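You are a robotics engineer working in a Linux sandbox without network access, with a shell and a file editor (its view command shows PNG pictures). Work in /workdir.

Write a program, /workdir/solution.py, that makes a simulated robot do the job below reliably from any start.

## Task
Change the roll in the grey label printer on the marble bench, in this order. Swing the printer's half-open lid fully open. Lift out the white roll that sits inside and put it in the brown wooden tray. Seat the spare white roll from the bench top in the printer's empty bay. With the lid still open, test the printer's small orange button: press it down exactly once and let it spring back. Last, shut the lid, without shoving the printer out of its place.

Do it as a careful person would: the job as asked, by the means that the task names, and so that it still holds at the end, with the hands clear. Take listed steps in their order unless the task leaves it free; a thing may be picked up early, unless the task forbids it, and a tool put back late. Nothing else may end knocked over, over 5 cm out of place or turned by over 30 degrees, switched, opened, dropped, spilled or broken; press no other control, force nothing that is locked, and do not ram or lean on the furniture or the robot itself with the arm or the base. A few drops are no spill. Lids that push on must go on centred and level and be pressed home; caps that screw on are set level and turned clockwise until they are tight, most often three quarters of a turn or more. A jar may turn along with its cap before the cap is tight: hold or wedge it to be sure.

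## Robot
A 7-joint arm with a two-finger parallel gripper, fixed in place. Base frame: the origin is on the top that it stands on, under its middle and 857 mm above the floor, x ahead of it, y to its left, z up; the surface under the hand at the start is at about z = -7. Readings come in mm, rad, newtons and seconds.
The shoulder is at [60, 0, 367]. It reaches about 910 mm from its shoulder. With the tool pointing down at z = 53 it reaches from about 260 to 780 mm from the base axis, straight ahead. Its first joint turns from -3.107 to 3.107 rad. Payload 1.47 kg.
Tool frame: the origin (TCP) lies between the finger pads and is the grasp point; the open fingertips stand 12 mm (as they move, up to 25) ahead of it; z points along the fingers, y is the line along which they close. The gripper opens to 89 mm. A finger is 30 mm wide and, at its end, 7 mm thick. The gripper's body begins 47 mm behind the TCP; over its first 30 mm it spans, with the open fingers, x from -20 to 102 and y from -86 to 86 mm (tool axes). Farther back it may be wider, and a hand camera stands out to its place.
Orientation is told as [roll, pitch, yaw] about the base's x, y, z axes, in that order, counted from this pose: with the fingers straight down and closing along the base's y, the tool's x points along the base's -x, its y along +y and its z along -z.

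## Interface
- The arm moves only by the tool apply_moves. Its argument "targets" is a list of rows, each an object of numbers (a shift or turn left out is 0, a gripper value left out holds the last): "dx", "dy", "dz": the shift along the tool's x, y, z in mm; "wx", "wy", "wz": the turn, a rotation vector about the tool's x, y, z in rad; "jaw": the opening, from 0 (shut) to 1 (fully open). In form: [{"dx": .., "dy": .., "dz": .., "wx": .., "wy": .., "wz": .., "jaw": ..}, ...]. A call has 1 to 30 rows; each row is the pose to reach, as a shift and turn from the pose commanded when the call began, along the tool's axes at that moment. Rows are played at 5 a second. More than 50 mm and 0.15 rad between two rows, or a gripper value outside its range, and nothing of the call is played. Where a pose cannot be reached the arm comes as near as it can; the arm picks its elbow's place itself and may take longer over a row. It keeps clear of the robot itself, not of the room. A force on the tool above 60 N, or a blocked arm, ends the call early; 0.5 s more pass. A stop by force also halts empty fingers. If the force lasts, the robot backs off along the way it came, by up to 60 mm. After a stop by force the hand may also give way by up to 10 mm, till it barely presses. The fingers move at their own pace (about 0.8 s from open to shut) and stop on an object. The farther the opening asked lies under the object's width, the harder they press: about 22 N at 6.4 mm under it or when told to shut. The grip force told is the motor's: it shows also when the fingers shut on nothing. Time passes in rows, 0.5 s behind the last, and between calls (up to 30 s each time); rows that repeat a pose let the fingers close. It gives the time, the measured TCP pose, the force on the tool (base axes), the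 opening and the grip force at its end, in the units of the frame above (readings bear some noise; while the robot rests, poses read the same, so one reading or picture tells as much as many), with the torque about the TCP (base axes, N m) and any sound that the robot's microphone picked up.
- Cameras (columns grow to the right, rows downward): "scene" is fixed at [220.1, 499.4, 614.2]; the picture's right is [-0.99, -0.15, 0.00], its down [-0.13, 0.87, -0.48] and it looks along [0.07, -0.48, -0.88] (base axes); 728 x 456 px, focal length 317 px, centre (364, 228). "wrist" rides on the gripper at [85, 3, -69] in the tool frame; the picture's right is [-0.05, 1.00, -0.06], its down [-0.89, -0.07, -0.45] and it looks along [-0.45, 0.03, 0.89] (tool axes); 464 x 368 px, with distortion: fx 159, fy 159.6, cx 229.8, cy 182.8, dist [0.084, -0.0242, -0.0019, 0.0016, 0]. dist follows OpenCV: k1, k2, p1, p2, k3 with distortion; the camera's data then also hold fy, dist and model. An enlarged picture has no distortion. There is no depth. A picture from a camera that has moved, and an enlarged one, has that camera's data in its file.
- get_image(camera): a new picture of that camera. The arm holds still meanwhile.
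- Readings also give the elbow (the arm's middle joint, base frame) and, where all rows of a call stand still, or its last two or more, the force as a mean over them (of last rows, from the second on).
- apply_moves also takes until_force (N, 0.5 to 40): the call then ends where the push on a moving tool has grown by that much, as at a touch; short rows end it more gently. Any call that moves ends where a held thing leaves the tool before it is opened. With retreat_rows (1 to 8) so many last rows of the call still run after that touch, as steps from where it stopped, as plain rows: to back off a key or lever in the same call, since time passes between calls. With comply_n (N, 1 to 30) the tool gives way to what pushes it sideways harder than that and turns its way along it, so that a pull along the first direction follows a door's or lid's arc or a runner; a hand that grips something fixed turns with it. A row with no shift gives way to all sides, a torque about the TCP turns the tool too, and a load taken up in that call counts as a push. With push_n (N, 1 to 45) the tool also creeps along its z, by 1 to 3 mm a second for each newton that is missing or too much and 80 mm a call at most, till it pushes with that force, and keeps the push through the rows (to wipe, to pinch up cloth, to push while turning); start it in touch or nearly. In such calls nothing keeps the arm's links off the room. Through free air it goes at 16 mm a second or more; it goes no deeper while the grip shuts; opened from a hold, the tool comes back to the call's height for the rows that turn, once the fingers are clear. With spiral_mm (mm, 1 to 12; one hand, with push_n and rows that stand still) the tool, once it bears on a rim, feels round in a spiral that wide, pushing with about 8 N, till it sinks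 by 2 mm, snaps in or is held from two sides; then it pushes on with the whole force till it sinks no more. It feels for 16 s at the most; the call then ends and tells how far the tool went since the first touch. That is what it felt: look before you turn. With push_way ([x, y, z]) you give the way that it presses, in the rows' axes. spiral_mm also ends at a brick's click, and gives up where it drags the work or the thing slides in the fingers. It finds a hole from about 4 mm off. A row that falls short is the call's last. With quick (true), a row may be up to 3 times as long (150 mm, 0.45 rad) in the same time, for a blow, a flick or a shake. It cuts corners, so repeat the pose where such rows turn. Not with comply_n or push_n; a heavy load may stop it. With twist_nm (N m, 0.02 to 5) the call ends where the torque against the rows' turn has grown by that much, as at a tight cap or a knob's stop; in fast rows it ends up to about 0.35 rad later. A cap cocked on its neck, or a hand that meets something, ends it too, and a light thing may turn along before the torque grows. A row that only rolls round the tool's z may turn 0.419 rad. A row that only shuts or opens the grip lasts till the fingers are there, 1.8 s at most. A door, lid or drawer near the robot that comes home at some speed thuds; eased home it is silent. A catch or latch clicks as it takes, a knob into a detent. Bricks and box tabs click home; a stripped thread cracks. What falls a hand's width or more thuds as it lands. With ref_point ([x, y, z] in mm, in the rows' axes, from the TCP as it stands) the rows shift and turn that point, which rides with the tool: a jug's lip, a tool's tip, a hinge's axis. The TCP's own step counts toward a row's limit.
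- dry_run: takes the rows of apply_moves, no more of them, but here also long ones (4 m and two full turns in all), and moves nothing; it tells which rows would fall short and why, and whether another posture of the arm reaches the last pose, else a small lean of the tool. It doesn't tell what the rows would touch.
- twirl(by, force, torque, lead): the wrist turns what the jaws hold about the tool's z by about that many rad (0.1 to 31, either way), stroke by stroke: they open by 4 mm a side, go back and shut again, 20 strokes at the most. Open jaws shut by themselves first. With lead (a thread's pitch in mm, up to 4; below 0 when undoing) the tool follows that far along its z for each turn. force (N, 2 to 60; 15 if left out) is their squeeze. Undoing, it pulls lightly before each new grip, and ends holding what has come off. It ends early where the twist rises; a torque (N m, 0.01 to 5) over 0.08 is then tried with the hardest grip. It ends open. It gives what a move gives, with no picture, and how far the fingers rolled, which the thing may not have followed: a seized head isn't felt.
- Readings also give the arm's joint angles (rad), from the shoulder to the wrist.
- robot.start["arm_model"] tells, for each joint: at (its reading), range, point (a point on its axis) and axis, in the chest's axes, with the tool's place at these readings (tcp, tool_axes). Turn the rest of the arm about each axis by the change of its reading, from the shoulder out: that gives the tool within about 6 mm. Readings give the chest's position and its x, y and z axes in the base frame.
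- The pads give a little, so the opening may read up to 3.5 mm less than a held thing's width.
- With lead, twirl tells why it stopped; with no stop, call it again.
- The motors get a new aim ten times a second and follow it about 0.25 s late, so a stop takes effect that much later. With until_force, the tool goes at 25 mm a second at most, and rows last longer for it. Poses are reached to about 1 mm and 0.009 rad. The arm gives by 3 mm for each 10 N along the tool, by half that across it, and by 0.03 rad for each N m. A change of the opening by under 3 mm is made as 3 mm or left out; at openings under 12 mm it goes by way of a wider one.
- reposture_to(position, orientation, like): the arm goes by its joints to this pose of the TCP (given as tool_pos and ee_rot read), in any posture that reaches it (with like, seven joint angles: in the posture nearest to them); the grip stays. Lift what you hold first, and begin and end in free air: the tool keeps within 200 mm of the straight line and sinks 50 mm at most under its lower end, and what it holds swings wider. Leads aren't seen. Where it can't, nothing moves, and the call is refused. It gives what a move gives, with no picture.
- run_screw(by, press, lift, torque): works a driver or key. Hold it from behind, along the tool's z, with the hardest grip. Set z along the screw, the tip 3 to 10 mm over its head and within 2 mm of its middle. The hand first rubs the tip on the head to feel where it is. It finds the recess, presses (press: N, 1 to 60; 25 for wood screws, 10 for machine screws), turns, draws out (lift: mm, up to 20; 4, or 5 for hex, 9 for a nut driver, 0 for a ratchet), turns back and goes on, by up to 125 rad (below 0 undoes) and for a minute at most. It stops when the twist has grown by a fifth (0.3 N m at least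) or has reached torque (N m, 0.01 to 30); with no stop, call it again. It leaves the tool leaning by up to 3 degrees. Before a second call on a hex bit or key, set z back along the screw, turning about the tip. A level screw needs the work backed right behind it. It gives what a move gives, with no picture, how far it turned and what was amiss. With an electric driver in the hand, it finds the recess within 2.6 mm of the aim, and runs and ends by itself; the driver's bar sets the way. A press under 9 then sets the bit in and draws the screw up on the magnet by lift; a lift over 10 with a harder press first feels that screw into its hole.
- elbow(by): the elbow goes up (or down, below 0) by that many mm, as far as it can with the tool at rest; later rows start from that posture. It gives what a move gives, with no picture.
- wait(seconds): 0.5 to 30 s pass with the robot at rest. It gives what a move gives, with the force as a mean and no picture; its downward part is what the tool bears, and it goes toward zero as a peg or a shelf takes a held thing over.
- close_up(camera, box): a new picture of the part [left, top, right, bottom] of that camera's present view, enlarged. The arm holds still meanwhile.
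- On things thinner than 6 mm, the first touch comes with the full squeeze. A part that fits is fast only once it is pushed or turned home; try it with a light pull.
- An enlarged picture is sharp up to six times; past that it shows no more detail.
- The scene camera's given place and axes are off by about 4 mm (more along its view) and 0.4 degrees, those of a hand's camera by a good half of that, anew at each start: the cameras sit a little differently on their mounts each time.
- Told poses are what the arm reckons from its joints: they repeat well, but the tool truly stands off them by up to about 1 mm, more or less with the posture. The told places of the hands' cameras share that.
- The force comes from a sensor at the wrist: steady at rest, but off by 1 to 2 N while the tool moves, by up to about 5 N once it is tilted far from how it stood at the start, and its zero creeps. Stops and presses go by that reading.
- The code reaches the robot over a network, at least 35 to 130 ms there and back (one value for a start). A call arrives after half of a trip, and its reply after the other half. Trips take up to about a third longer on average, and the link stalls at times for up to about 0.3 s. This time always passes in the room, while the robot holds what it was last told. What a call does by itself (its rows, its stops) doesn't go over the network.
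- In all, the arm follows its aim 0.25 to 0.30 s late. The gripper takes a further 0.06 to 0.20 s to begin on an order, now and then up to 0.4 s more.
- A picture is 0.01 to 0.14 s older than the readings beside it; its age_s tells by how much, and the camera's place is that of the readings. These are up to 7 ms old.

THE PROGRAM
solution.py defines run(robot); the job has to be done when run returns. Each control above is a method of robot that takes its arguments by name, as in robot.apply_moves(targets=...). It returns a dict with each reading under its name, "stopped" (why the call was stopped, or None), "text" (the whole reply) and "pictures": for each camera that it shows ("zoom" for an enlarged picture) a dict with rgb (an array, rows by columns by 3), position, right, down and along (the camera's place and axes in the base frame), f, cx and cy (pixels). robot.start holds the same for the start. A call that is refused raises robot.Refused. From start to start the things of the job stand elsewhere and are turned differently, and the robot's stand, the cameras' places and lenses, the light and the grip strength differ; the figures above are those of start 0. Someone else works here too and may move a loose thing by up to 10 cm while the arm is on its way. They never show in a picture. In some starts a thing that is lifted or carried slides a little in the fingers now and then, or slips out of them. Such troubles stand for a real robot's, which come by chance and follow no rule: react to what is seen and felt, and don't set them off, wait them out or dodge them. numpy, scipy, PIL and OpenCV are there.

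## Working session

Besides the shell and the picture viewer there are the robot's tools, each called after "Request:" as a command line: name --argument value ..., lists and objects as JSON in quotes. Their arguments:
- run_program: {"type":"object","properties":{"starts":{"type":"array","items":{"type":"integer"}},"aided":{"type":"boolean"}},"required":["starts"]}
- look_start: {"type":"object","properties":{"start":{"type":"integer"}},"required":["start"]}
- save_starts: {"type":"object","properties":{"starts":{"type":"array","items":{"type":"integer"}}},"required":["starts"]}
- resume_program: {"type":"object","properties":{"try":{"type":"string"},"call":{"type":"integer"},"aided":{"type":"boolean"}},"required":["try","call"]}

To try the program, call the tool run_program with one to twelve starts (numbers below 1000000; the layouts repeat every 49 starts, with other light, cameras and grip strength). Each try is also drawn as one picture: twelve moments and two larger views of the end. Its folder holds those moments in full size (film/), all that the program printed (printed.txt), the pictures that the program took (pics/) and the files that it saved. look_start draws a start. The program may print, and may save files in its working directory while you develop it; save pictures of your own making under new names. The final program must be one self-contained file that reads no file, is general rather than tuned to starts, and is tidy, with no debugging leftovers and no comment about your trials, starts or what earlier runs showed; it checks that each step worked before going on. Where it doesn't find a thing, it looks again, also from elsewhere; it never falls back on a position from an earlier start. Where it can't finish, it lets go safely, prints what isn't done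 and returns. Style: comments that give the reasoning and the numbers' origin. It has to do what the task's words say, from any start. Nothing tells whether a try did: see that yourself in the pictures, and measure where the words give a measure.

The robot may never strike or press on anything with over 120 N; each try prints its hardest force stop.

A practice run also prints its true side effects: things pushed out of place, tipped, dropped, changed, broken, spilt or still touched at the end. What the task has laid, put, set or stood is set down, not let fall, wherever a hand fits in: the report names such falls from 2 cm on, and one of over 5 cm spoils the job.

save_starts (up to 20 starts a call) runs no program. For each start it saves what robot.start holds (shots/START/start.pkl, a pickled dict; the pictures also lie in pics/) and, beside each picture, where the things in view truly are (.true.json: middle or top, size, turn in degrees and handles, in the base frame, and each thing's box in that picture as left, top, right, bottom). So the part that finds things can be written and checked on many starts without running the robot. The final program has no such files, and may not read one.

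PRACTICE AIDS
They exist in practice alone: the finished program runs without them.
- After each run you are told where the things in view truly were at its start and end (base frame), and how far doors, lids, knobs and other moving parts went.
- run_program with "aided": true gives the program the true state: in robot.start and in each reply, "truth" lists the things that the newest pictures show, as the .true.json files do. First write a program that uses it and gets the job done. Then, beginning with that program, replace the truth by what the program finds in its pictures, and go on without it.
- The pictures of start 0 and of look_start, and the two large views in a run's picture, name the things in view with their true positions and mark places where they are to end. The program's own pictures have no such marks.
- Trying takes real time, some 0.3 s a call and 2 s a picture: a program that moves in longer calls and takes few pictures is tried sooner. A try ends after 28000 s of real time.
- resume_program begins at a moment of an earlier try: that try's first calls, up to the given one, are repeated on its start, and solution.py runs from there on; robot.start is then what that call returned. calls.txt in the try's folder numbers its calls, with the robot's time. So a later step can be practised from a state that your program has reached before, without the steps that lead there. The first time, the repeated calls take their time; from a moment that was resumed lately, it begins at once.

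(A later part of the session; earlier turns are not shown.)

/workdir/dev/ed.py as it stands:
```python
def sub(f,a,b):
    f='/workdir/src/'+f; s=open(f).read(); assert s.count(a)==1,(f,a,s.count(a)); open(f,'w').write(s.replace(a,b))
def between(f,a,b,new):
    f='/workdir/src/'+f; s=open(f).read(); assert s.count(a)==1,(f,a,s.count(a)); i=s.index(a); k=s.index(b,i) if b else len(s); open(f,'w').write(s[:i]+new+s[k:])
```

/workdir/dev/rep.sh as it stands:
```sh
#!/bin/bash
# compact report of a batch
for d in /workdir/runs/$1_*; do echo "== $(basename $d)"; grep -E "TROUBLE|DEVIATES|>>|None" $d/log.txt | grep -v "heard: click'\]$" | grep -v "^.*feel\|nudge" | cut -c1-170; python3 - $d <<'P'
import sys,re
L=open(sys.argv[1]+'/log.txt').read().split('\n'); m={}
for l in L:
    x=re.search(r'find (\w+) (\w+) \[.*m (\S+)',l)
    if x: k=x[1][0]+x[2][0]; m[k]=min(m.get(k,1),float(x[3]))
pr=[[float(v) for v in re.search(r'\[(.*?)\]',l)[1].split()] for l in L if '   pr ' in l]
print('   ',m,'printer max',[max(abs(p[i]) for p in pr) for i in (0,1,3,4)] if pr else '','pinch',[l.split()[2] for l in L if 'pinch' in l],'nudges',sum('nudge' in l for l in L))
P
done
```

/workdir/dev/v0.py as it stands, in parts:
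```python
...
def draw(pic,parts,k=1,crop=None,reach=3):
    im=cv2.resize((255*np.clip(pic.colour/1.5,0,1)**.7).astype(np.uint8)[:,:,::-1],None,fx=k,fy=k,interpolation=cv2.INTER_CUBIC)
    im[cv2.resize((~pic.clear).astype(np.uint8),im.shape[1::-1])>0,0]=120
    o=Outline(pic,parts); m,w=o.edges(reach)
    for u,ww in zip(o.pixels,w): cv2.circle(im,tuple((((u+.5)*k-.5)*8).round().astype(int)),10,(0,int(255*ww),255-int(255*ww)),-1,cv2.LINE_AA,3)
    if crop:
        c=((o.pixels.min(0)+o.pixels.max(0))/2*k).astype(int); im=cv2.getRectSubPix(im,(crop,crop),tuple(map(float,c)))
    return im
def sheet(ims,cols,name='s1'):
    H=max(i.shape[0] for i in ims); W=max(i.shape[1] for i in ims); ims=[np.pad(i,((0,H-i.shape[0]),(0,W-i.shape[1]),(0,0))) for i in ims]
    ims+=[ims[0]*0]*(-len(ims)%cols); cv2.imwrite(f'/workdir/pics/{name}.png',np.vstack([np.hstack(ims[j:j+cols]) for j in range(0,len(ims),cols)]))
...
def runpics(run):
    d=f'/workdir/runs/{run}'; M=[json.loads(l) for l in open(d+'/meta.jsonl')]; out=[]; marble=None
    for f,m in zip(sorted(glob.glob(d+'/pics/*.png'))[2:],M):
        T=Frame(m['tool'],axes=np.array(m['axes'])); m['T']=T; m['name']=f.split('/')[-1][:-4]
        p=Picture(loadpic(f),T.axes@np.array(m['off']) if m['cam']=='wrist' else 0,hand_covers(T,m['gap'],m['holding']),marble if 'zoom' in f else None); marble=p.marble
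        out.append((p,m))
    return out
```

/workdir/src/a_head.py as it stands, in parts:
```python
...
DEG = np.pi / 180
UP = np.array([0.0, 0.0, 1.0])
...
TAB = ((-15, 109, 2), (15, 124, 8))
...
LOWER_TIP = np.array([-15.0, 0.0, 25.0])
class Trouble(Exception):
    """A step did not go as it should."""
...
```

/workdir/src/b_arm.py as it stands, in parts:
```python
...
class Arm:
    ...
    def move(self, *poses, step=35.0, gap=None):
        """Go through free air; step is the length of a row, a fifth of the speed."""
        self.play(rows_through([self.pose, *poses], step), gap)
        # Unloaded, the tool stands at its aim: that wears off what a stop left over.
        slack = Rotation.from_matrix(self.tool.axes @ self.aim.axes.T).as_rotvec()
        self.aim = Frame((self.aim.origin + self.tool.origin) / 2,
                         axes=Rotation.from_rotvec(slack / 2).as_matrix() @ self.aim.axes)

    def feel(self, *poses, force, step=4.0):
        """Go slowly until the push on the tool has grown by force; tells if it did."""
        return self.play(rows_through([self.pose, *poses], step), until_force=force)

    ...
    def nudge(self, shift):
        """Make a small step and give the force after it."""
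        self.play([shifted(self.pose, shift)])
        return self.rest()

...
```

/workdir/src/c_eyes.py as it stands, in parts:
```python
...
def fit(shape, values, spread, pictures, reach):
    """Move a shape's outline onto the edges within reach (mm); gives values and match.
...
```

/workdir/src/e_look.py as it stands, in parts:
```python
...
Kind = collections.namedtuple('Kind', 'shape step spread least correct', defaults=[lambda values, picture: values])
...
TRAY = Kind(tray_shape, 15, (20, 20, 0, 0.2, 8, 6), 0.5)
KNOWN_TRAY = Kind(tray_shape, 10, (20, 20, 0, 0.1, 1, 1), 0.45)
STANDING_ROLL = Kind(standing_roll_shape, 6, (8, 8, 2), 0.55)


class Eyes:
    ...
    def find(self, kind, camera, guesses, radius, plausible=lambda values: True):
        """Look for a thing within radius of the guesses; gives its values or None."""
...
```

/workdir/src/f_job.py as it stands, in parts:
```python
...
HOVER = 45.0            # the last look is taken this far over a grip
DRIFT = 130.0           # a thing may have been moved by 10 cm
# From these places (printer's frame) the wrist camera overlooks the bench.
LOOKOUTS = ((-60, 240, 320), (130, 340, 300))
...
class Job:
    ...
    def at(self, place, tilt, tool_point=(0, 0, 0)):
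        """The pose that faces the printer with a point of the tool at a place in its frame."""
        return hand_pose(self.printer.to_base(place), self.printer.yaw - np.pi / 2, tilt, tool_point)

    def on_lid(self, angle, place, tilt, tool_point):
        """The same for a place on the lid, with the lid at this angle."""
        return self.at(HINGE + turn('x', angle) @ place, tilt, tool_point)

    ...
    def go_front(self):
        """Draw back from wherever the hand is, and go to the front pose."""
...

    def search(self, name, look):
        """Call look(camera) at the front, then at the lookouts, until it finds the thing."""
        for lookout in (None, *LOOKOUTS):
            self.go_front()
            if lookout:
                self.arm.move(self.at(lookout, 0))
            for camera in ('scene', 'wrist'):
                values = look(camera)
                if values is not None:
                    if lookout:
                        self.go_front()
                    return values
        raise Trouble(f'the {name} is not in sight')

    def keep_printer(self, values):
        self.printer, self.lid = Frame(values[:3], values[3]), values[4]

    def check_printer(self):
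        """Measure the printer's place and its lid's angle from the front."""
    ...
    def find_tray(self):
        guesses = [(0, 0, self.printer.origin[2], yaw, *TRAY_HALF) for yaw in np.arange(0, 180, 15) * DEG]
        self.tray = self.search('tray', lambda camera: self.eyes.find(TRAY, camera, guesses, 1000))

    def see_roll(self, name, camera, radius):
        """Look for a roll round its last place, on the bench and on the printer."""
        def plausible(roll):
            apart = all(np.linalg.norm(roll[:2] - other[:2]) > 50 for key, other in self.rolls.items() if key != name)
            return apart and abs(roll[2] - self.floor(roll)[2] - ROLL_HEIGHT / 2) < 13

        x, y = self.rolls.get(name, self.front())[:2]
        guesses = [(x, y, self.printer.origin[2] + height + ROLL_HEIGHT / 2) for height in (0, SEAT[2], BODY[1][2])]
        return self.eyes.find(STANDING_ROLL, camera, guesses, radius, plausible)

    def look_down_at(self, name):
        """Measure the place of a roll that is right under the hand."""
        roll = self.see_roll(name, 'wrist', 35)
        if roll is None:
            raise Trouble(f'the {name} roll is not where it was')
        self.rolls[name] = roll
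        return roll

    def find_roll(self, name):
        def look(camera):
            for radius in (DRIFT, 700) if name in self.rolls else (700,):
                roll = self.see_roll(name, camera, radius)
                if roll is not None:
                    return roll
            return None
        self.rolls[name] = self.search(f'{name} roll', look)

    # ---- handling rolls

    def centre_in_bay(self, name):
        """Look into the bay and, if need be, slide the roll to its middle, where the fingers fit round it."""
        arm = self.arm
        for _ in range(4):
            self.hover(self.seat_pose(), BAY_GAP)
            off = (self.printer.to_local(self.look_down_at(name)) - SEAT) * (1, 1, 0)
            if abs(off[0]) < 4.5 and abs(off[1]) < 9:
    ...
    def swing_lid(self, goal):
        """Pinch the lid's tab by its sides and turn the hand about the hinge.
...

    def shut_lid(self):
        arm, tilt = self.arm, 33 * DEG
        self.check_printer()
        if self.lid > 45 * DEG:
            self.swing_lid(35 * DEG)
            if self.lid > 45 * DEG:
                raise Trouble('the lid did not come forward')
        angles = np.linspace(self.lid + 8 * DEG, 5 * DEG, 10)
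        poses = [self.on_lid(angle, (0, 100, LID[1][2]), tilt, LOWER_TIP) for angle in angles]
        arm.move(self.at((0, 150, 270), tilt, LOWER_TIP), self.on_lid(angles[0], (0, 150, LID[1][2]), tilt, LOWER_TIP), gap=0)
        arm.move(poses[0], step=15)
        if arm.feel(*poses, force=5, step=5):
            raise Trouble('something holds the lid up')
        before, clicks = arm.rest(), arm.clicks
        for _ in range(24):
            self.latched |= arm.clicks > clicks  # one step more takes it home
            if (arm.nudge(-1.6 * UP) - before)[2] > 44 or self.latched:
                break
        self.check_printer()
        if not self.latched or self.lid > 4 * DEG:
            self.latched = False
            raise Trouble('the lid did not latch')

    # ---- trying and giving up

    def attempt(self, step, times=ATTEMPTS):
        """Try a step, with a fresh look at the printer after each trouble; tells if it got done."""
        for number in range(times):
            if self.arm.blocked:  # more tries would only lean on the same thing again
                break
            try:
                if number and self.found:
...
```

Request:
run_program --starts '[0,1,2,3,4,5,7,9,10,11]' --aided true

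```text
start 0: the program ran to its end; ended at 248 s after 195 calls; force stops 0; side effects: none; picture: runs/021_start0/film.png
truly, at the start (base frame, mm): label printer lid middle [628.0, 25.0, 142.0], turned to 47.3 degrees (shut 0.0, open 105.0); label roll middle [614.0, 42.0, 44.0], turned -141.0 degrees; amenity tray top [493.0, 483.0, -1.0], turned -152.0 degrees; label roll middle [619.0, 280.0, 18.0], turned 30.0 degrees; print button middle [536.0, 79.0, 68.0], slid to -0.0 (shut 0.0, open 3.0)
truly, at the end (base frame, mm): label printer lid middle [613.0, 42.0, 102.0], turned to -0.0 degrees (shut 0.0, open 105.0); label roll middle [493.0, 482.0, 24.0], turned -101.0 degrees; amenity tray top [493.0, 483.0, -1.0], turned -152.0 degrees; print button middle [537.0, 80.0, 68.0], slid to -0.0 (shut 0.0, open 3.0); label printer middle [589.0, 72.0, 43.0], turned -141.0 degrees; wrapped jasmine soap middle [333.0, -49.0, 2.0], turned -136.0 degrees; label printer cord middle [724.0, -66.0, 40.0]; amenity tray middle [493.0, 483.0, 5.0], turned -152.0 degrees; toothbrush charger middle [833.0, 82.0, 24.0], turned -141.0 degrees; label printer plug middle [779.0, -143.0, 163.0], turned -141.0 degrees; mini shampoo bottle middle [302.0, -158.0, 36.0], turned 169.0 degrees; spares drawer middle [322.0, 224.0, -186.0], slid to 0.0 (shut 0.0, open 336.0); steriliser box start button middle [884.0, 265.0, 28.0], slid to -0.0 (shut 0.0, open 3.0); toothbrush middle [840.0, 395.0, 1.0], turned -142.0 degrees; toothbrush charger plug middle [903.0, -42.0, 163.0], turned -141.0 degrees
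truly, parts that move: label printer lid turns from 0 (shut) to 105 (open) degrees: 47.3 at the start, -0 to 105 on the way, -0 at the end; print button slides from 0 (shut) to 3 (open) mm: -0 at the start, -0 to 3 on the way, -0 at the end; spares drawer slides from 0 (shut) to 336 (open) mm: 0 at the start, 0 to 0 on the way, 0 at the end; steriliser box start button slides from 0 (shut) to 3 (open) mm: -0 at the start, -0 to -0 on the way, -0 at the end; steriliser box lid turns from 0 (shut) to 105 (open) degrees: -0 at the start, -0 to -0 on the way, -0 at the end; battery drawer slides from 0 (shut) to 336 (open) mm: 0 at the start, 0 to 0 on the way, 0 at the end
The roll is changed, the button tested and the lid shut.

start 1: the program ran to its end; ended at 559 s after 562 calls; force stops 0; side effects: none; picture: runs/021_start1/film.png
truly, at the start (base frame, mm): label printer lid middle [544.0, -353.0, 139.0], turned to 37.2 degrees (shut 0.0, open 105.0); label roll middle [543.0, -338.0, 48.0], turned -177.0 degrees; amenity tray top [884.0, 5.0, 3.0], turned -170.0 degrees; label roll middle [416.0, -174.0, 22.0], turned -155.0 degrees; toothpaste tube middle [375.0, -476.0, 531.0], turned 164.0 degrees; toothpaste tube middle [309.0, -481.0, 531.0], turned -176.0 degrees; toothpaste tube middle [237.0, -486.0, 531.0], turned -165.0 degrees; hand cream tube middle [168.0, -486.0, 531.0], turned 179.0 degrees; toothpaste tube middle [381.0, -539.0, 531.0], turned 171.0 degrees; toothpaste tube middle [310.0, -539.0, 531.0], turned -174.0 degrees; toothpaste tube middle [243.0, -545.0, 531.0], turned -176.0 degrees
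truly, at the end (base frame, mm): label printer lid middle [542.0, -330.0, 108.0], turned to 2.6 degrees (shut 0.0, open 105.0); label roll middle [843.0, 4.0, 28.0], turned -118.0 degrees; amenity tray top [884.0, 5.0, 3.0], turned -170.0 degrees; print button middle [503.0, -254.0, 72.0], slid to -0.0 (shut 0.0, open 3.0); label printer middle [540.0, -291.0, 47.0], turned -177.0 degrees; wrapped jasmine soap middle [236.0, -217.0, 6.0], turned -152.0 degrees; label printer cord middle [568.0, -485.0, 46.0]; toothbrush charger middle [744.0, -436.0, 28.0], turned -177.0 degrees; mini shampoo bottle middle [188.0, -339.0, 39.0], turned 162.0 degrees; spares drawer middle [417.0, -18.0, -182.0], slid to 0.0 (shut 0.0, open 336.0); label printer plug middle [566.0, -585.0, 167.0], turned -177.0 degrees; toothbrush middle [909.0, -196.0, 5.0], turned 176.0 degrees; steriliser box start button middle [893.0, -319.0, 31.0], slid to -0.0 (shut 0.0, open 3.0); amenity tray middle [884.0, 5.0, 9.0], turned -170.0 degrees
truly, parts that move: label printer lid turns from 0 (shut) to 105 (open) degrees: 37.2 at the start, 1.7 to 105 on the way, 2.6 at the end; print button slides from 0 (shut) to 3 (open) mm: -0 at the start, -0 to 3 on the way, -0 at the end; spares drawer slides from 0 (shut) to 336 (open) mm: 0 at the start, 0 to 0 on the way, 0 at the end; steriliser box start button slides from 0 (shut) to 3 (open) mm: -0 at the start, -0 to -0 on the way, -0 at the end; steriliser box lid turns from 0 (shut) to 105 (open) degrees: -0 at the start, -0 to -0 on the way, -0 at the end; battery drawer slides from 0 (shut) to 336 (open) mm: 0 at the start, 0 to 0 on the way, 0 at the end
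seat_spare: the spare roll is not where it was
shut_lid: the lid did not latch
shut_lid: the lid did not latch
shut_lid: the lid did not latch
shut_lid: the lid did not latch
shut_lid: the lid did not latch
shut_lid: the lid did not latch
Not done: shutting the lid.

start 2: the program ran to its end; ended at 523 s after 479 calls; force stops 0; side effects: none; picture: runs/021_start2/film.png
truly, at the start (base frame, mm): label printer lid middle [565.0, 68.0, 143.0], turned to 41.6 degrees (shut 0.0, open 105.0); label roll middle [553.0, 81.0, 50.0], turned -137.0 degrees; amenity tray top [461.0, 428.0, 5.0], turned -101.0 degrees; label roll middle [195.0, 260.0, 24.0], turned -11.0 degrees; print button middle [474.0, 114.0, 74.0], slid to -0.0 (shut 0.0, open 3.0)
truly, at the end (base frame, mm): label printer lid middle [555.0, 82.0, 110.0], turned to 2.6 degrees (shut 0.0, open 105.0); label roll middle [455.0, 429.0, 30.0], turned -103.0 degrees; print button middle [476.0, 114.0, 74.0], slid to -0.0 (shut 0.0, open 3.0); label printer middle [529.0, 111.0, 49.0], turned -137.0 degrees; amenity tray middle [461.0, 428.0, 11.0], turned -101.0 degrees; wrapped jasmine soap middle [215.0, 30.0, 7.0], turned -163.0 degrees; label printer cord middle [672.0, -19.0, 45.0]; mini shampoo bottle middle [310.0, -124.0, 40.0], turned -179.0 degrees; toothbrush charger middle [770.0, 135.0, 29.0], turned -137.0 degrees; label printer plug middle [730.0, -94.0, 169.0], turned -137.0 degrees; spares drawer middle [250.0, 245.0, -181.0], slid to 0.0 (shut 0.0, open 336.0); steriliser box start button middle [809.0, 320.0, 33.0], slid to -0.0 (shut 0.0, open 3.0); toothbrush charger plug middle [847.0, 15.0, 169.0], turned -137.0 degrees
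truly, parts that move: label printer lid turns from 0 (shut) to 105 (open) degrees: 41.6 at the start, 1.7 to 105 on the way, 2.6 at the end; print button slides from 0 (shut) to 3 (open) mm: -0 at the start, -0 to 3 on the way, -0 at the end; spares drawer slides from 0 (shut) to 336 (open) mm: 0 at the start, 0 to 0 on the way, 0 at the end; steriliser box start button slides from 0 (shut) to 3 (open) mm: -0 at the start, -0 to -0 on the way, -0 at the end; battery drawer slides from 0 (shut) to 336 (open) mm: 0 at the start, 0 to 0 on the way, 0 at the end; steriliser box lid turns from 0 (shut) to 105 (open) degrees: -0 at the start, -0 to -0 on the way, -0 at the end
shut_lid: the lid did not latch
shut_lid: the lid did not latch
shut_lid: the lid did not latch
shut_lid: the lid did not latch
shut_lid: the lid did not latch
shut_lid: the lid did not latch
Not done: shutting the lid.

start 3: the program ran to its end; ended at 233 s after 198 calls; force stops 0; side effects: none; picture: runs/021_start3/film.png
truly, at the start (base frame, mm): label printer lid middle [631.0, 97.0, 151.0], turned to 51.4 degrees (shut 0.0, open 105.0); label roll middle [613.0, 114.0, 51.0], turned -133.0 degrees; amenity tray top [620.0, 348.0, 7.0], turned -38.0 degrees; label roll middle [173.0, 316.0, 25.0], turned -8.0 degrees; print button middle [531.0, 141.0, 75.0], slid to -0.0 (shut 0.0, open 3.0); label printer middle [584.0, 141.0, 50.0], turned -133.0 degrees; wrapped jasmine soap middle [322.0, 13.0, 9.0], turned -120.0 degrees; amenity tray middle [620.0, 348.0, 14.0], turned -38.0 degrees
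truly, at the end (base frame, mm): label printer lid middle [618.0, 114.0, 108.0], turned to -0.0 degrees (shut 0.0, open 105.0); label roll middle [621.0, 349.0, 32.0], turned -117.0 degrees; amenity tray top [620.0, 348.0, 7.0], turned -38.0 degrees; print button middle [537.0, 141.0, 75.0], slid to -0.0 (shut 0.0, open 3.0); label printer middle [590.0, 141.0, 50.0], turned -134.0 degrees; amenity tray middle [620.0, 348.0, 14.0], turned -38.0 degrees; wrapped jasmine soap middle [322.0, 13.0, 9.0], turned -120.0 degrees; label printer cord middle [739.0, 21.0, 46.0]; mini shampoo bottle middle [377.0, -93.0, 40.0], turned -126.0 degrees; toothbrush charger middle [825.0, 182.0, 31.0], turned -133.0 degrees; label printer plug middle [800.0, -49.0, 170.0], turned -133.0 degrees; spares drawer middle [300.0, 258.0, -179.0], slid to 0.0 (shut 0.0, open 336.0); steriliser box start button middle [852.0, 369.0, 34.0], slid to -0.0 (shut 0.0, open 3.0); toothbrush charger plug middle [910.0, 67.0, 170.0], turned -133.0 degrees; toothbrush middle [793.0, 502.0, 8.0], turned -128.0 degrees; comb middle [826.0, 449.0, 3.0], turned -124.0 degrees
truly, parts that move: label printer lid turns from 0 (shut) to 105 (open) degrees: 51.4 at the start, -0 to 104.3 on the way, -0 at the end; print button slides from 0 (shut) to 3 (open) mm: -0 at the start, -0 to 3 on the way, -0 at the end; spares drawer slides from 0 (shut) to 336 (open) mm: 0 at the start, 0 to 0 on the way, 0 at the end; steriliser box start button slides from 0 (shut) to 3 (open) mm: -0 at the start, -0 to -0 on the way, -0 at the end; steriliser box lid turns from 0 (shut) to 105 (open) degrees: -0 at the start, -0 to -0 on the way, -0 at the end
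The roll is changed, the button tested and the lid shut.

start 4: the program ran to its end; ended at 246 s after 197 calls; force stops 0; side effects: none; picture: runs/021_start4/film.png
truly, at the start (base frame, mm): label printer lid middle [588.0, 59.0, 139.0], turned to 47.6 degrees (shut 0.0, open 105.0); label roll middle [573.0, 76.0, 42.0], turned -137.0 degrees; amenity tray top [448.0, 510.0, -3.0], turned 93.0 degrees; label roll middle [292.0, 352.0, 16.0], turned -94.0 degrees; print button middle [493.0, 108.0, 66.0], slid to -0.0 (shut 0.0, open 3.0); mini lotion bottle middle [795.0, 115.0, 512.0], turned -161.0 degrees; mini lotion bottle middle [838.0, 153.0, 512.0], turned -136.0 degrees
truly, at the end (base frame, mm): label printer lid middle [573.0, 77.0, 99.0], turned to -0.0 degrees (shut 0.0, open 105.0); label roll middle [445.0, 510.0, 22.0], turned -96.0 degrees; print button middle [493.0, 108.0, 66.0], slid to -0.0 (shut 0.0, open 3.0); label printer middle [546.0, 105.0, 41.0], turned -136.0 degrees; mini shampoo bottle middle [325.0, -86.0, 32.0], turned -134.0 degrees; label printer cord middle [691.0, -22.0, 37.0]; amenity tray middle [448.0, 510.0, 3.0], turned 93.0 degrees; toothbrush charger middle [788.0, 131.0, 21.0], turned -137.0 degrees; label printer plug middle [750.0, -98.0, 161.0], turned -137.0 degrees; spares drawer middle [268.0, 237.0, -189.0], slid to 0.0 (shut 0.0, open 336.0); wrapped jasmine soap middle [218.0, -106.0, -1.0], turned -143.0 degrees; steriliser box start button middle [826.0, 317.0, 25.0], slid to -0.0 (shut 0.0, open 3.0); toothbrush charger plug middle [867.0, 12.0, 161.0], turned -137.0 degrees
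truly, parts that move: label printer lid turns from 0 (shut) to 105 (open) degrees: 47.6 at the start, -0 to 105 on the way, -0 at the end; print button slides from 0 (shut) to 3 (open) mm: -0 at the start, -0 to 3 on the way, -0 at the end; spares drawer slides from 0 (shut) to 336 (open) mm: 0 at the start, 0 to 0 on the way, 0 at the end; steriliser box start button slides from 0 (shut) to 3 (open) mm: -0 at the start, -0 to -0 on the way, -0 at the end; steriliser box lid turns from 0 (shut) to 105 (open) degrees: -0 at the start, -0 to -0 on the way, -0 at the end; battery drawer slides from 0 (shut) to 336 (open) mm: 0 at the start, 0 to 0 on the way, 0 at the end
The roll is changed, the button tested and the lid shut.

start 5: the program ran to its end; ended at 261 s after 224 calls; force stops 0; side effects: none; picture: runs/021_start5/film.png
truly, at the start (base frame, mm): label printer lid middle [616.0, 99.0, 143.0], turned to 49.1 degrees (shut 0.0, open 105.0); label roll middle [600.0, 116.0, 45.0], turned -137.0 degrees; amenity tray top [371.0, 465.0, -1.0], turned -154.0 degrees; label roll middle [327.0, 56.0, 19.0], turned 132.0 degrees; print button middle [520.0, 149.0, 69.0], slid to -0.0 (shut 0.0, open 3.0); amenity tray middle [371.0, 465.0, 5.0], turned -154.0 degrees
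truly, at the end (base frame, mm): label printer lid middle [605.0, 118.0, 102.0], turned to -0.0 degrees (shut 0.0, open 105.0); label roll middle [367.0, 462.0, 24.0], turned -94.0 degrees; print button middle [525.0, 148.0, 69.0], slid to -0.0 (shut 0.0, open 3.0); label printer middle [578.0, 146.0, 44.0], turned -136.0 degrees; amenity tray middle [371.0, 465.0, 5.0], turned -154.0 degrees; mini shampoo bottle middle [362.0, -43.0, 38.0], turned 152.0 degrees; label printer cord middle [722.0, 18.0, 40.0]; wrapped jasmine soap middle [235.0, 31.0, 3.0], turned -63.0 degrees; toothbrush charger middle [816.0, 172.0, 24.0], turned -137.0 degrees; label printer plug middle [778.0, -57.0, 164.0], turned -137.0 degrees; spares drawer middle [296.0, 278.0, -186.0], slid to 0.0 (shut 0.0, open 336.0); steriliser box start button middle [854.0, 358.0, 28.0], slid to -0.0 (shut 0.0, open 3.0)
truly, parts that move: label printer lid turns from 0 (shut) to 105 (open) degrees: 49.1 at the start, -0 to 105 on the way, -0 at the end; print button slides from 0 (shut) to 3 (open) mm: -0 at the start, -0 to 3 on the way, -0 at the end; spares drawer slides from 0 (shut) to 336 (open) mm: 0 at the start, 0 to 0 on the way, 0 at the end; steriliser box start button slides from 0 (shut) to 3 (open) mm: -0 at the start, -0 to -0 on the way, -0 at the end; steriliser box lid turns from 0 (shut) to 105 (open) degrees: -0 at the start, -0 to -0 on the way, -0 at the end; battery drawer slides from 0 (shut) to 336 (open) mm: 0 at the start, 0 to 0 on the way, 0 at the end; battery charger contact cover turns from 0 (shut) to 105 (open) degrees: -0 at the start, -0 to -0 on the way, -0 at the end; battery tester test button slides from 0 (shut) to 3 (open) mm: -0 at the start, -0 to -0 on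 the way, -0 at the end
seat_spare: the fingers missed the roll
The roll is changed, the button tested and the lid shut.

start 7: the program ran to its end; ended at 239 s after 209 calls; force stops 0; side effects: none; picture: runs/021_start7/film.png
truly, at the start (base frame, mm): label printer lid middle [607.0, 62.0, 146.0], turned to 45.0 degrees (shut 0.0, open 105.0); label roll middle [593.0, 76.0, 50.0], turned -137.0 degrees; amenity tray top [489.0, 363.0, 5.0], turned 5.0 degrees; label roll middle [370.0, 26.0, 24.0], turned 133.0 degrees; print button middle [513.0, 109.0, 74.0], slid to -0.0 (shut 0.0, open 3.0); toothpaste tube middle [598.0, -182.0, 535.0], turned -148.0 degrees; toothpaste tube middle [544.0, -227.0, 535.0], turned -134.0 degrees; hand cream tube middle [402.0, -279.0, 535.0], turned -140.0 degrees; mini shampoo bottle middle [301.0, -135.0, 38.0], turned -121.0 degrees; label printer middle [566.0, 106.0, 49.0], turned -137.0 degrees; wrapped jasmine soap middle [236.0, -52.0, 8.0], turned -154.0 degrees; rechargeable battery middle [225.0, -159.0, 24.0], turned -137.0 degrees; hand cream tube middle [395.0, -370.0, 535.0], turned -151.0 degrees; label printer plug middle [770.0, -98.0, 169.0], turned -137.0 degrees; hand cream tube middle [302.0, -373.0, 535.0], turned -153.0 degrees
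truly, at the end (base frame, mm): label printer lid middle [594.0, 79.0, 107.0], turned to -0.0 degrees (shut 0.0, open 105.0); label roll middle [490.0, 363.0, 30.0], turned -110.0 degrees; print button middle [515.0, 110.0, 74.0], slid to -0.0 (shut 0.0, open 3.0); label printer middle [567.0, 107.0, 49.0], turned -136.0 degrees; amenity tray middle [489.0, 363.0, 12.0], turned 5.0 degrees; label printer cord middle [712.0, -21.0, 46.0]; wrapped jasmine soap middle [236.0, -52.0, 8.0], turned -154.0 degrees; toothbrush charger middle [809.0, 131.0, 29.0], turned -137.0 degrees; mini shampoo bottle middle [301.0, -135.0, 38.0], turned -121.0 degrees; label printer plug middle [770.0, -98.0, 169.0], turned -137.0 degrees; spares drawer middle [289.0, 239.0, -180.0], slid to 0.0 (shut 0.0, open 336.0); steriliser box start button middle [848.0, 317.0, 33.0], slid to -0.0 (shut 0.0, open 3.0)
truly, parts that move: label printer lid turns from 0 (shut) to 105 (open) degrees: 45 at the start, 0 to 105 on the way, -0 at the end; print button slides from 0 (shut) to 3 (open) mm: -0 at the start, -0 to 3 on the way, -0 at the end; spares drawer slides from 0 (shut) to 336 (open) mm: 0 at the start, 0 to 0 on the way, 0 at the end; steriliser box start button slides from 0 (shut) to 3 (open) mm: -0 at the start, -0 to -0 on the way, -0 at the end; steriliser box lid turns from 0 (shut) to 105 (open) degrees: -0 at the start, -0 to -0 on the way, -0 at the end; battery drawer slides from 0 (shut) to 336 (open) mm: 0 at the start, 0 to 0 on the way, 0 at the end; battery charger contact cover turns from 0 (shut) to 105 (open) degrees: -0 at the start, -0 to -0 on the way, -0 at the end; battery tester test button slides from 0 (shut) to 3 (open) mm: -0 at the start, -0 to -0 on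 the way, -0 at the end
The roll is changed, the button tested and the lid shut.

start 9: the program ran to its end; ended at 242 s after 200 calls; force stops 0; side effects: none; picture: runs/021_start9/film.png
truly, at the start (base frame, mm): label printer lid middle [664.0, 48.0, 139.0], turned to 45.0 degrees (shut 0.0, open 105.0); label roll middle [650.0, 63.0, 44.0], turned -138.0 degrees; amenity tray top [620.0, 548.0, -2.0], turned -49.0 degrees; label roll middle [292.0, 141.0, 18.0], turned -27.0 degrees; print button middle [571.0, 96.0, 68.0], slid to -0.0 (shut 0.0, open 3.0)
truly, at the end (base frame, mm): label printer lid middle [650.0, 65.0, 101.0], turned to -0.0 degrees (shut 0.0, open 105.0); label roll middle [616.0, 552.0, 23.0], turned -82.0 degrees; print button middle [572.0, 98.0, 68.0], slid to -0.0 (shut 0.0, open 3.0); label printer middle [624.0, 93.0, 43.0], turned -138.0 degrees; wrapped jasmine soap middle [351.0, -63.0, 2.0], turned -136.0 degrees; label printer cord middle [766.0, -38.0, 39.0]; toothbrush charger middle [867.0, 114.0, 23.0], turned -138.0 degrees; label printer plug middle [825.0, -114.0, 163.0], turned -138.0 degrees; spares drawer middle [349.0, 230.0, -187.0], slid to 0.0 (shut 0.0, open 336.0); amenity tray middle [620.0, 548.0, 5.0], turned -49.0 degrees; mini shampoo bottle middle [329.0, -159.0, 36.0], turned -156.0 degrees; steriliser box start button middle [908.0, 299.0, 27.0], slid to -0.0 (shut 0.0, open 3.0); comb middle [876.0, 369.0, -5.0], turned -148.0 degrees; toothbrush middle [856.0, 418.0, 1.0], turned -151.0 degrees; toothbrush charger plug middle [943.0, -6.0, 163.0], turned -138.0 degrees
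truly, parts that move: label printer lid turns from 0 (shut) to 105 (open) degrees: 45 at the start, -0 to 105 on the way, -0 at the end; print button slides from 0 (shut) to 3 (open) mm: -0 at the start, -0 to 3 on the way, -0 at the end; spares drawer slides from 0 (shut) to 336 (open) mm: 0 at the start, 0 to 0 on the way, 0 at the end; steriliser box start button slides from 0 (shut) to 3 (open) mm: -0 at the start, -0 to -0 on the way, -0 at the end; steriliser box lid turns from 0 (shut) to 105 (open) degrees: -0 at the start, -0 to -0 on the way, -0 at the end; battery drawer slides from 0 (shut) to 336 (open) mm: 0 at the start, 0 to 0 on the way, 0 at the end
The roll is changed, the button tested and the lid shut.

start 10: the program ran to its end; ended at 277 s after 241 calls; force stops 0; side effects: none; picture: runs/021_start10/film.png
truly, at the start (base frame, mm): label printer lid middle [590.0, 88.0, 142.0], turned to 39.8 degrees (shut 0.0, open 105.0); label roll middle [579.0, 100.0, 50.0], turned -139.0 degrees; amenity tray top [582.0, 557.0, 4.0], turned -142.0 degrees; label roll middle [189.0, 220.0, 24.0], turned 157.0 degrees; print button middle [500.0, 136.0, 74.0], slid to -0.0 (shut 0.0, open 3.0); toothpaste tube middle [531.0, -112.0, 532.0], turned -158.0 degrees; toothpaste tube middle [429.0, -205.0, 532.0], turned -127.0 degrees; toothpaste tube middle [575.0, -158.0, 532.0], turned -151.0 degrees; hand cream tube middle [375.0, -248.0, 532.0], turned -143.0 degrees; hand cream tube middle [417.0, -294.0, 532.0], turned -121.0 degrees; hand cream tube middle [364.0, -339.0, 532.0], turned -154.0 degrees
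truly, at the end (base frame, mm): label printer lid middle [583.0, 100.0, 107.0], turned to -0.0 degrees (shut 0.0, open 105.0); label roll middle [577.0, 552.0, 29.0], turned -84.0 degrees; amenity tray top [582.0, 557.0, 4.0], turned -142.0 degrees; print button middle [505.0, 134.0, 74.0], slid to -0.0 (shut 0.0, open 3.0); label printer middle [557.0, 129.0, 49.0], turned -139.0 degrees; wrapped jasmine soap middle [272.0, 10.0, 7.0], turned 64.0 degrees; label printer cord middle [695.0, -4.0, 45.0]; toothbrush charger middle [797.0, 147.0, 29.0], turned -139.0 degrees; mini shampoo bottle middle [299.0, -99.0, 41.0], turned -148.0 degrees; amenity tray middle [582.0, 557.0, 11.0], turned -142.0 degrees; label printer plug middle [750.0, -80.0, 169.0], turned -139.0 degrees; spares drawer middle [282.0, 274.0, -181.0], slid to 0.0 (shut 0.0, open 336.0); steriliser box start button middle [842.0, 331.0, 33.0], slid to -0.0 (shut 0.0, open 3.0); toothbrush charger plug middle [870.0, 25.0, 169.0], turned -139.0 degrees
truly, parts that move: label printer lid turns from 0 (shut) to 105 (open) degrees: 39.8 at the start, -0 to 105 on the way, -0 at the end; print button slides from 0 (shut) to 3 (open) mm: -0 at the start, -0 to 3 on the way, -0 at the end; spares drawer slides from 0 (shut) to 336 (open) mm: 0 at the start, 0 to 0 on the way, 0 at the end; steriliser box start button slides from 0 (shut) to 3 (open) mm: -0 at the start, -0 to -0 on the way, -0 at the end; steriliser box lid turns from 0 (shut) to 105 (open) degrees: -0 at the start, -0 to -0 on the way, -0 at the end
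The roll is changed, the button tested and the lid shut.

start 11: the program ran to its end; ended at 225 s after 193 calls; force stops 0; side effects: none; picture: runs/021_start11/film.png
truly, at the start (base frame, mm): label printer lid middle [593.0, 82.0, 134.0], turned to 38.2 degrees (shut 0.0, open 105.0); label roll middle [583.0, 93.0, 43.0], turned -136.0 degrees; amenity tray top [487.0, 456.0, -2.0], turned 149.0 degrees; label roll middle [278.0, 406.0, 17.0], turned -131.0 degrees; print button middle [503.0, 124.0, 67.0], slid to -0.0 (shut 0.0, open 3.0); toothpaste tube middle [545.0, -122.0, 526.0], turned -156.0 degrees; toothpaste tube middle [590.0, -166.0, 526.0], turned -148.0 degrees; hand cream tube middle [395.0, -264.0, 526.0], turned -140.0 degrees; label printer middle [555.0, 122.0, 42.0], turned -136.0 degrees; mini shampoo bottle middle [331.0, -91.0, 35.0], turned -137.0 degrees; wrapped jasmine soap middle [249.0, 18.0, 0.0], turned -77.0 degrees; mini lotion bottle middle [805.0, 133.0, 515.0], turned -160.0 degrees
truly, at the end (base frame, mm): label printer lid middle [584.0, 94.0, 100.0], turned to -0.0 degrees (shut 0.0, open 105.0); label roll middle [486.0, 458.0, 23.0], turned -103.0 degrees; amenity tray top [487.0, 456.0, -2.0], turned 149.0 degrees; print button middle [505.0, 126.0, 67.0], slid to -0.0 (shut 0.0, open 3.0); label printer middle [557.0, 123.0, 42.0], turned -137.0 degrees; amenity tray middle [487.0, 456.0, 4.0], turned 149.0 degrees; wrapped jasmine soap middle [249.0, 18.0, 0.0], turned -77.0 degrees; label printer cord middle [702.0, -6.0, 38.0]; mini shampoo bottle middle [331.0, -91.0, 35.0], turned -137.0 degrees; toothbrush charger middle [799.0, 149.0, 22.0], turned -136.0 degrees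; label printer plug middle [761.0, -80.0, 162.0], turned -136.0 degrees; steriliser box start button middle [836.0, 335.0, 26.0], slid to -0.0 (shut 0.0, open 3.0); toothbrush charger plug middle [877.0, 30.0, 162.0], turned -136.0 degrees
truly, parts that move: label printer lid turns from 0 (shut) to 105 (open) degrees: 38.2 at the start, -0 to 105 on the way, -0 at the end; print button slides from 0 (shut) to 3 (open) mm: -0 at the start, -0 to 3 on the way, -0 at the end; steriliser box start button slides from 0 (shut) to 3 (open) mm: -0 at the start, -0 to -0 on the way, -0 at the end; battery drawer slides from 0 (shut) to 336 (open) mm: 0 at the start, 0 to 0 on the way, 0 at the end
The roll is changed, the button tested and the lid shut.
```

```bash
/workdir/dev/rep.sh 021
```

```text
== 021_start0
 67.5 find standing_roll scene None m 0.09 err  2s
 70.7 find standing_roll scene None m 0.26 err  3s
    {'ps': 0.89, 'pw': 0.8, 'ss': 0.89, 'ts': 0.8, 'sw': 0.79, 'tw': 0.8} printer max [2.7, 1.7, 1.3, 105.0] pinch ['29.2'] nudges 8
== 021_start1
 56.4 find standing_roll scene None m 0.03 err  2s
 59.5 find standing_roll scene None m 0.26 err  3s
106.7 find standing_roll wrist None m 0.10 err  2s
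106.7 TROUBLE the spare roll is not where it was [-115.2  216.3  104.1] [ 0.2  0.4 -0.5  2.4 -0.8  0.6  2.4]
263.1 TROUBLE the lid did not latch [-10.4 224.4 191.2] [ 0.4  0.3 -0.5  2.2 -1.   0.8  2.3]
321.2 TROUBLE the lid did not latch [ -9.5 223.6 190. ] [ 0.5  0.4 -0.6  2.2 -1.   0.8  2.3]
380.2 TROUBLE the lid did not latch [-10.7 223.3 189.5] [ 0.4  0.4 -0.5  2.2 -1.   0.8  2.3]
438.4 TROUBLE the lid did not latch [ -9.8 223.5 190. ] [ 0.5  0.4 -0.6  2.2 -1.   0.8  2.3]
497.3 TROUBLE the lid did not latch [-10.4 224.2 189.9] [ 0.4  0.4 -0.5  2.2 -1.   0.8  2.3]
557.1 TROUBLE the lid did not latch [-10.8 224.7 189.9] [ 0.5  0.4 -0.6  2.2 -1.   0.8  2.3]
    {'ps': 0.82, 'pw': 0.71, 'ss': 0.85, 'ts': 0.81, 'sw': 0.83, 'tw': 0.7} printer max [6.9, 7.0, 0.6, 105.0] pinch ['29.0'] nudges 121
== 021_start10
 63.1 find standing_roll scene None m 0.09 err  2s
 66.1 find standing_roll scene None m 0.29 err  3s
148.4 find standing_roll scene None m 0.07 err  2s
151.4 find standing_roll scene None m 0.18 err  5s
    {'ps': 0.83, 'pw': 0.76, 'ss': 0.94, 'ts': 0.76, 'sw': 0.64, 'tw': 0.71} printer max [2.3, 3.5, 0.0, 105.0] pinch ['29.3'] nudges 10
== 021_start11
    {'ps': 0.93, 'pw': 0.82, 'ss': 0.84, 'ts': 0.8, 'sw': 0.88, 'tw': 0.66} printer max [0.7, 1.4, 0.8, 105.0] pinch ['29.2'] nudges 10
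== 021_start2
 64.8 find standing_roll scene None m 0.09 err  2s
 68.1 find standing_roll scene None m 0.13 err  3s
257.9 TROUBLE the lid did not latch [-10.1 226.1 190.4] [ 1.4  0.2 -0.5  2.4 -1.   0.9  2.4]
310.1 TROUBLE the lid did not latch [ -9.8 225.7 189.6] [ 1.4  0.2 -0.6  2.4 -0.9  0.9  2.4]
363.9 TROUBLE the lid did not latch [ -9.4 224.1 190.3] [ 1.3  0.2 -0.5  2.4 -1.   0.9  2.4]
416.4 TROUBLE the lid did not latch [-10.2 225.2 190.2] [ 1.3  0.2 -0.5  2.4 -1.   0.9  2.4]
468.9 TROUBLE the lid did not latch [ -9.7 225.1 189.7] [ 1.4  0.2 -0.6  2.4 -1.   0.9  2.4]
521.3 TROUBLE the lid did not latch [-10.6 225.2 190.2] [ 1.5  0.2 -0.7  2.4 -0.9  0.9  2.4]
    {'ps': 0.88, 'pw': 0.8, 'ss': 0.99, 'ts': 0.99, 'sw': 0.87, 'tw': 0.6} printer max [2.2, 2.1, 0.0, 105.0] pinch ['28.9'] nudges 91
== 021_start3
    {'ps': 0.77, 'pw': 0.82, 'ss': 0.91, 'ts': 0.98, 'sw': 0.88, 'tw': 0.79} printer max [2.7, 4.3, 0.4, 104.2] pinch ['29.2'] nudges 13
== 021_start4
 62.8 find standing_roll scene None m 0.10 err  2s
 66.1 find standing_roll scene None m 0.24 err  3s
    {'ps': 0.85, 'pw': 0.72, 'ss': 0.93, 'ts': 0.88, 'sw': 0.63, 'tw': 0.65} printer max [1.5, 1.4, 0.4, 105.0] pinch ['29.2'] nudges 8
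== 021_start5
 61.2 find standing_roll scene None m 0.01 err  2s
 64.3 find standing_roll scene None m 0.22 err  3s
121.5 TROUBLE the fingers missed the roll [-238.2  209.8   58.4] [ 1.   0.4 -0.5  2.7 -0.7  0.5  2.8]
    {'ps': 0.86, 'pw': 0.72, 'ss': 0.89, 'ts': 0.83, 'sw': 0.9, 'tw': 0.74} printer max [4.3, 4.2, 1.2, 105.0] pinch ['28.9'] nudges 10
== 021_start7
 61.1 find standing_roll scene None m 0.13 err  2s
 64.2 find standing_roll scene None m 0.28 err  3s
    {'ps': 0.85, 'pw': 0.8, 'ss': 0.95, 'ts': 0.96, 'sw': 0.9, 'tw': 0.79} printer max [3.6, 2.8, 1.2, 105.0] pinch ['29.2'] nudges 15
== 021_start9
    {'ps': 0.88, 'pw': 0.8, 'ss': 0.88, 'ts': 0.78, 'sw': 0.92, 'tw': 0.69} printer max [0.7, 1.4, 0.0, 105.0] pinch ['28.9'] nudges 13
```

```bash
cd /workdir/runs; for s in 1 2; do grep -E "nudge|TROUBLE the lid" 021_start$s/log.txt | awk '/TROUBLE/{exit} {print}' | cut -c10-70 | awk 'NR%2==0'; echo; done; for s in 0 3 4 5 7 9 10 11; do echo $s $(grep -E "nudge|click" 021_start$s/log.txt | tail -n +2 | grep -B1 click | head -1| cut -c10-70); done
```

```text
nudge [ 0.2 -0.   1.1] [ -0.5 100.1 149.6] 3.3 [-0.0]
nudge [-0.9  0.4  4.5] [ -0.3 100.5 148. ] 2.5 [-0.0]
nudge [-2.1  1.   9.9] [  0.7 100.8 147.7] 2.4 [-0.0]
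nudge [-2.9  2.2 15. ] [  0.2 100.5 147.4] 2.3 [-0.0]
nudge [-3.5  2.1 18.6] [  0.2 100.5 147.2] 2.3 [-0.0]
nudge [-4.6  2.2 23.9] [  0.  100.9 146.8] 2.1 [-0.0]
nudge [-5.7  2.5 28.7] [ -0.3 100.5 146.7] 2.0 [-0.0]
nudge [-5.9  2.9 33.6] [ -0.3 100.3 146.6] 1.9 [-0.0]
nudge [-5.7  2.6 37.2] [  0.1 101.  146.5] 1.9 [-0.0]
nudge [-7.4  3.7 42.7] [ -0.8 101.  146.3] 1.8 [-0.0]

nudge [-0.3  0.7  0.5] [  0.   99.6 148.8] 3.2 [-0.0]
nudge [-1.6  0.8  4.8] [  0.2  99.8 147.5] 2.5 [-0.0]
nudge [-4.5  1.9 12.3] [  0.1  99.8 147.2] 2.4 [-0.0]
nudge [-6.4  2.7 17.6] [  0.1  99.9 146.9] 2.3 [-0.0]
nudge [-9.2  3.8 25.1] [  0.2  99.8 146.5] 2.1 [-0.0]
nudge [-12.    5.   32.5] [  0.3  99.9 146.1] 2.0 [-0.0]
nudge [-14.7   6.2  39.8] [  0.4  99.6 145.9] 1.8 [-0.0]
nudge [-17.5   7.3  47.4] [  0.6  99.6 145.6] 1.7 [-0.0]

0 nudge [-3.2 1.4 5.6] [ -0.4 101. 145.7] 0.9 [-0.0]
3 nudge [-4.4 3.3 14.6] [ 0.6 99.1 145.9] 1.6 [-0.0]
4 nudge [-2.3 1.1 7.2] [ 1.3 100.5 145.4] 0.9 [-0.0]
5 nudge [-3.1 2.1 11.5] [ -0.9 99.9 144.3] 1.0 [-0.0]
7 nudge [-8.1 2.4 30.6] [ -0.4 100.9 144.9] 1.6 [-0.0]
9 nudge [-5.5 3.6 18.4] [ 0.3 100.3 145.3] 1.6 [-0.0]
10 nudge [-2.5 2. 9.6] [ -0.3 98.7 145.7] 1.6 [-0.0]
11 nudge [-3.3 2.2 12.4] [ 1.4 101. 145.3] 1.6 [-0.0]
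```

```bash
cd /workdir/dev && python3 - <<'E'
from ed import *
between('f_job.py','    def shut_lid(self','    # ---- trying and giving up','''    def shut_lid(self):
        """Swing the lid most of the way, then push its tab down with the shut fingertips until it clicks."""
        arm, tilt = self.arm, 38 * DEG  # the fingers' ends then clear the lid's edge behind the tab
        self.check_printer()
        if self.lid > 45 * DEG:
            self.swing_lid(35 * DEG)
            if self.lid > 45 * DEG:
                raise Trouble('the lid did not come forward')
        angles = np.linspace(self.lid + 8 * DEG, 4.5 * DEG, 10)  # it meets its latch at 2.6 degrees
        arc = [self.on_lid(angle, (0, 118, TAB[1][2]), tilt, LOWER_TIP) for angle in angles]
        arm.move(self.on_lid(angles[0], (0, 165, 20), tilt, LOWER_TIP), gap=0)
        arm.move(arc[0], step=15)
        if arm.feel(*arc, force=5, step=5) and arm.pose[2] > arc[-1][2] + 4:
            raise Trouble('something holds the lid up')
        # The latch takes up to 42 N. A step adds 5 N at most, and the robot stops at 60.
        clicks = arm.clicks
        for _ in range(26):
            latched = arm.clicks > clicks  # one step more then takes it home
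            if np.linalg.norm(arm.nudge(-2 * UP)) > 53 or latched:
                break
        self.latched |= arm.clicks > clicks
        self.check_printer()
        self.latched &= self.lid < 4 * DEG
        if not self.latched:
            raise Trouble('the lid did not latch')

''')
between('f_job.py','    def search(self','    def keep_printer','''    def search(self, name, look, radii):
        """Call look(camera, radius) at the front, then at the lookouts, until it finds the thing."""
        for lookout in (None, *LOOKOUTS):
            self.go_front()
            if lookout:
                self.arm.move(self.at(lookout, 0))
            for radius, camera in itertools.product(radii, ('scene', 'wrist')):
                values = look(camera, radius)
                if values is not None:
                    if lookout:
                        self.go_front()
                    return values
        raise Trouble(f'the {name} is not in sight')

''')
sub('f_job.py',"lambda camera: self.eyes.find(TRAY, camera, guesses, 1000))","lambda camera, radius: self.eyes.find(TRAY, camera, guesses, radius), [1000])")
between('f_job.py','    def find_roll(self','    # ---- handling rolls','''    def find_roll(self, name):
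        radii = (35, DRIFT, 700) if name in self.rolls else (700,)
        self.rolls[name] = self.search(f'{name} roll', functools.partial(self.see_roll, name), radii)

''')
E
cat > v7.py <<'E'
from q1 import *
import re
ims=[]
for run in sys.argv[1:]:
  L=[l for l in open(f'/workdir/runs/{run}/log.txt') if ' find ' in l and 'None' not in l]
  for p,m in runpics(run):
    if 'zoom' in m['name'] and m['tag']!='printer_shape':
        for l in L:
            x=re.search(r'find (\w+) (\w+) \[(.*?)\] m (\S+)',l); v=np.array(x[3].split(),float)
            if x[1]+'_shape'==m['tag'] and x[2]==m['cam'] and float(x[4])<.66:
                sh=globals()[m['tag']]; k=STANDING_ROLL if len(v)==3 else KNOWN_TRAY; v,mm=fit(sh,v,k.spread,[p],6)
                if abs(mm-float(x[4]))<.08: im=draw(p,sh(v)); ims.append(cv2.resize(im,None,fx=300/max(im.shape),fy=300/max(im.shape),interpolation=cv2.INTER_AREA))
sheet(ims,4)
E
python3 v7.py 021_start{4,10,2}
```

```text
(no output)
```

View /workdir/pics/s1.png

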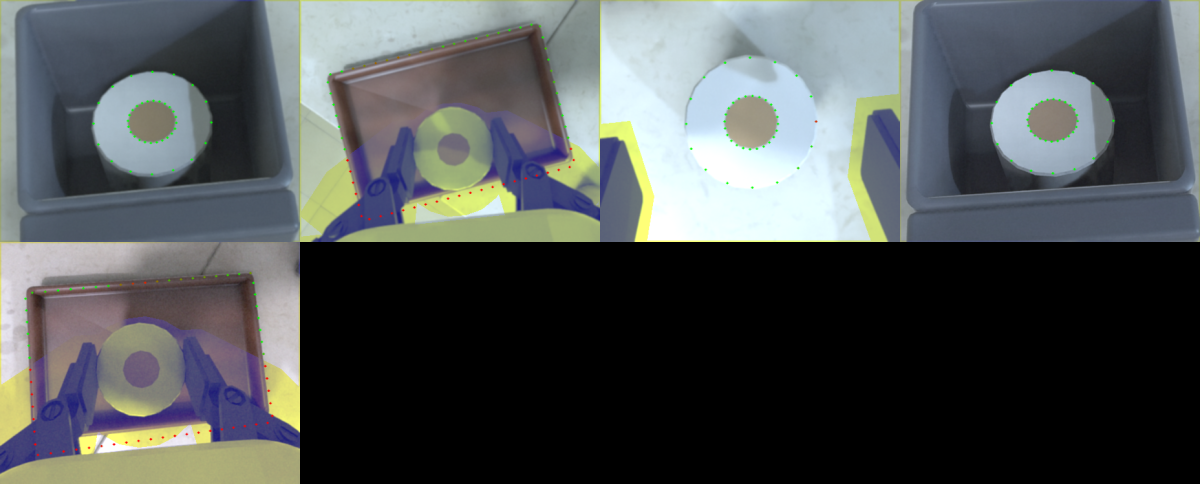

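```bash
cd /workdir/dev && python3 - <<'E'
from ed import *
sub('e_look.py','''STANDING_ROLL = Kind(standing_roll_shape, 6, (8, 8, 2), 0.55)
''','''STANDING_ROLL = Kind(standing_roll_shape, 6, (8, 8, 2), 0.55)
KNOWN_ROLL = STANDING_ROLL._replace(least=0.42)  # on bright marble only the core stands out
''')
sub('f_job.py',"return self.eyes.find(STANDING_ROLL, camera, guesses, radius, plausible)","return self.eyes.find(KNOWN_ROLL if radius == NEAR else STANDING_ROLL, camera, guesses, radius, plausible)")
sub('f_job.py',"'wrist', 35)","'wrist', NEAR)")
sub('f_job.py',"radii = (35, DRIFT, 700) if name in self.rolls else (700,)","radii = (NEAR, DRIFT, FAR) if name in self.rolls else (FAR,)")
sub('f_job.py',"DRIFT = 130.0           # a thing may have been moved by 10 cm\n","# Radii of a search: a camera's error, a move of 10 cm by someone else, the whole bench.\nNEAR, DRIFT, FAR = 35.0, 130.0, 700.0\n")
E
cd ..; bash build.sh debug; rm -rf dev/src_v3; cp -r src dev/src_v3
```

```text
(no output)
```

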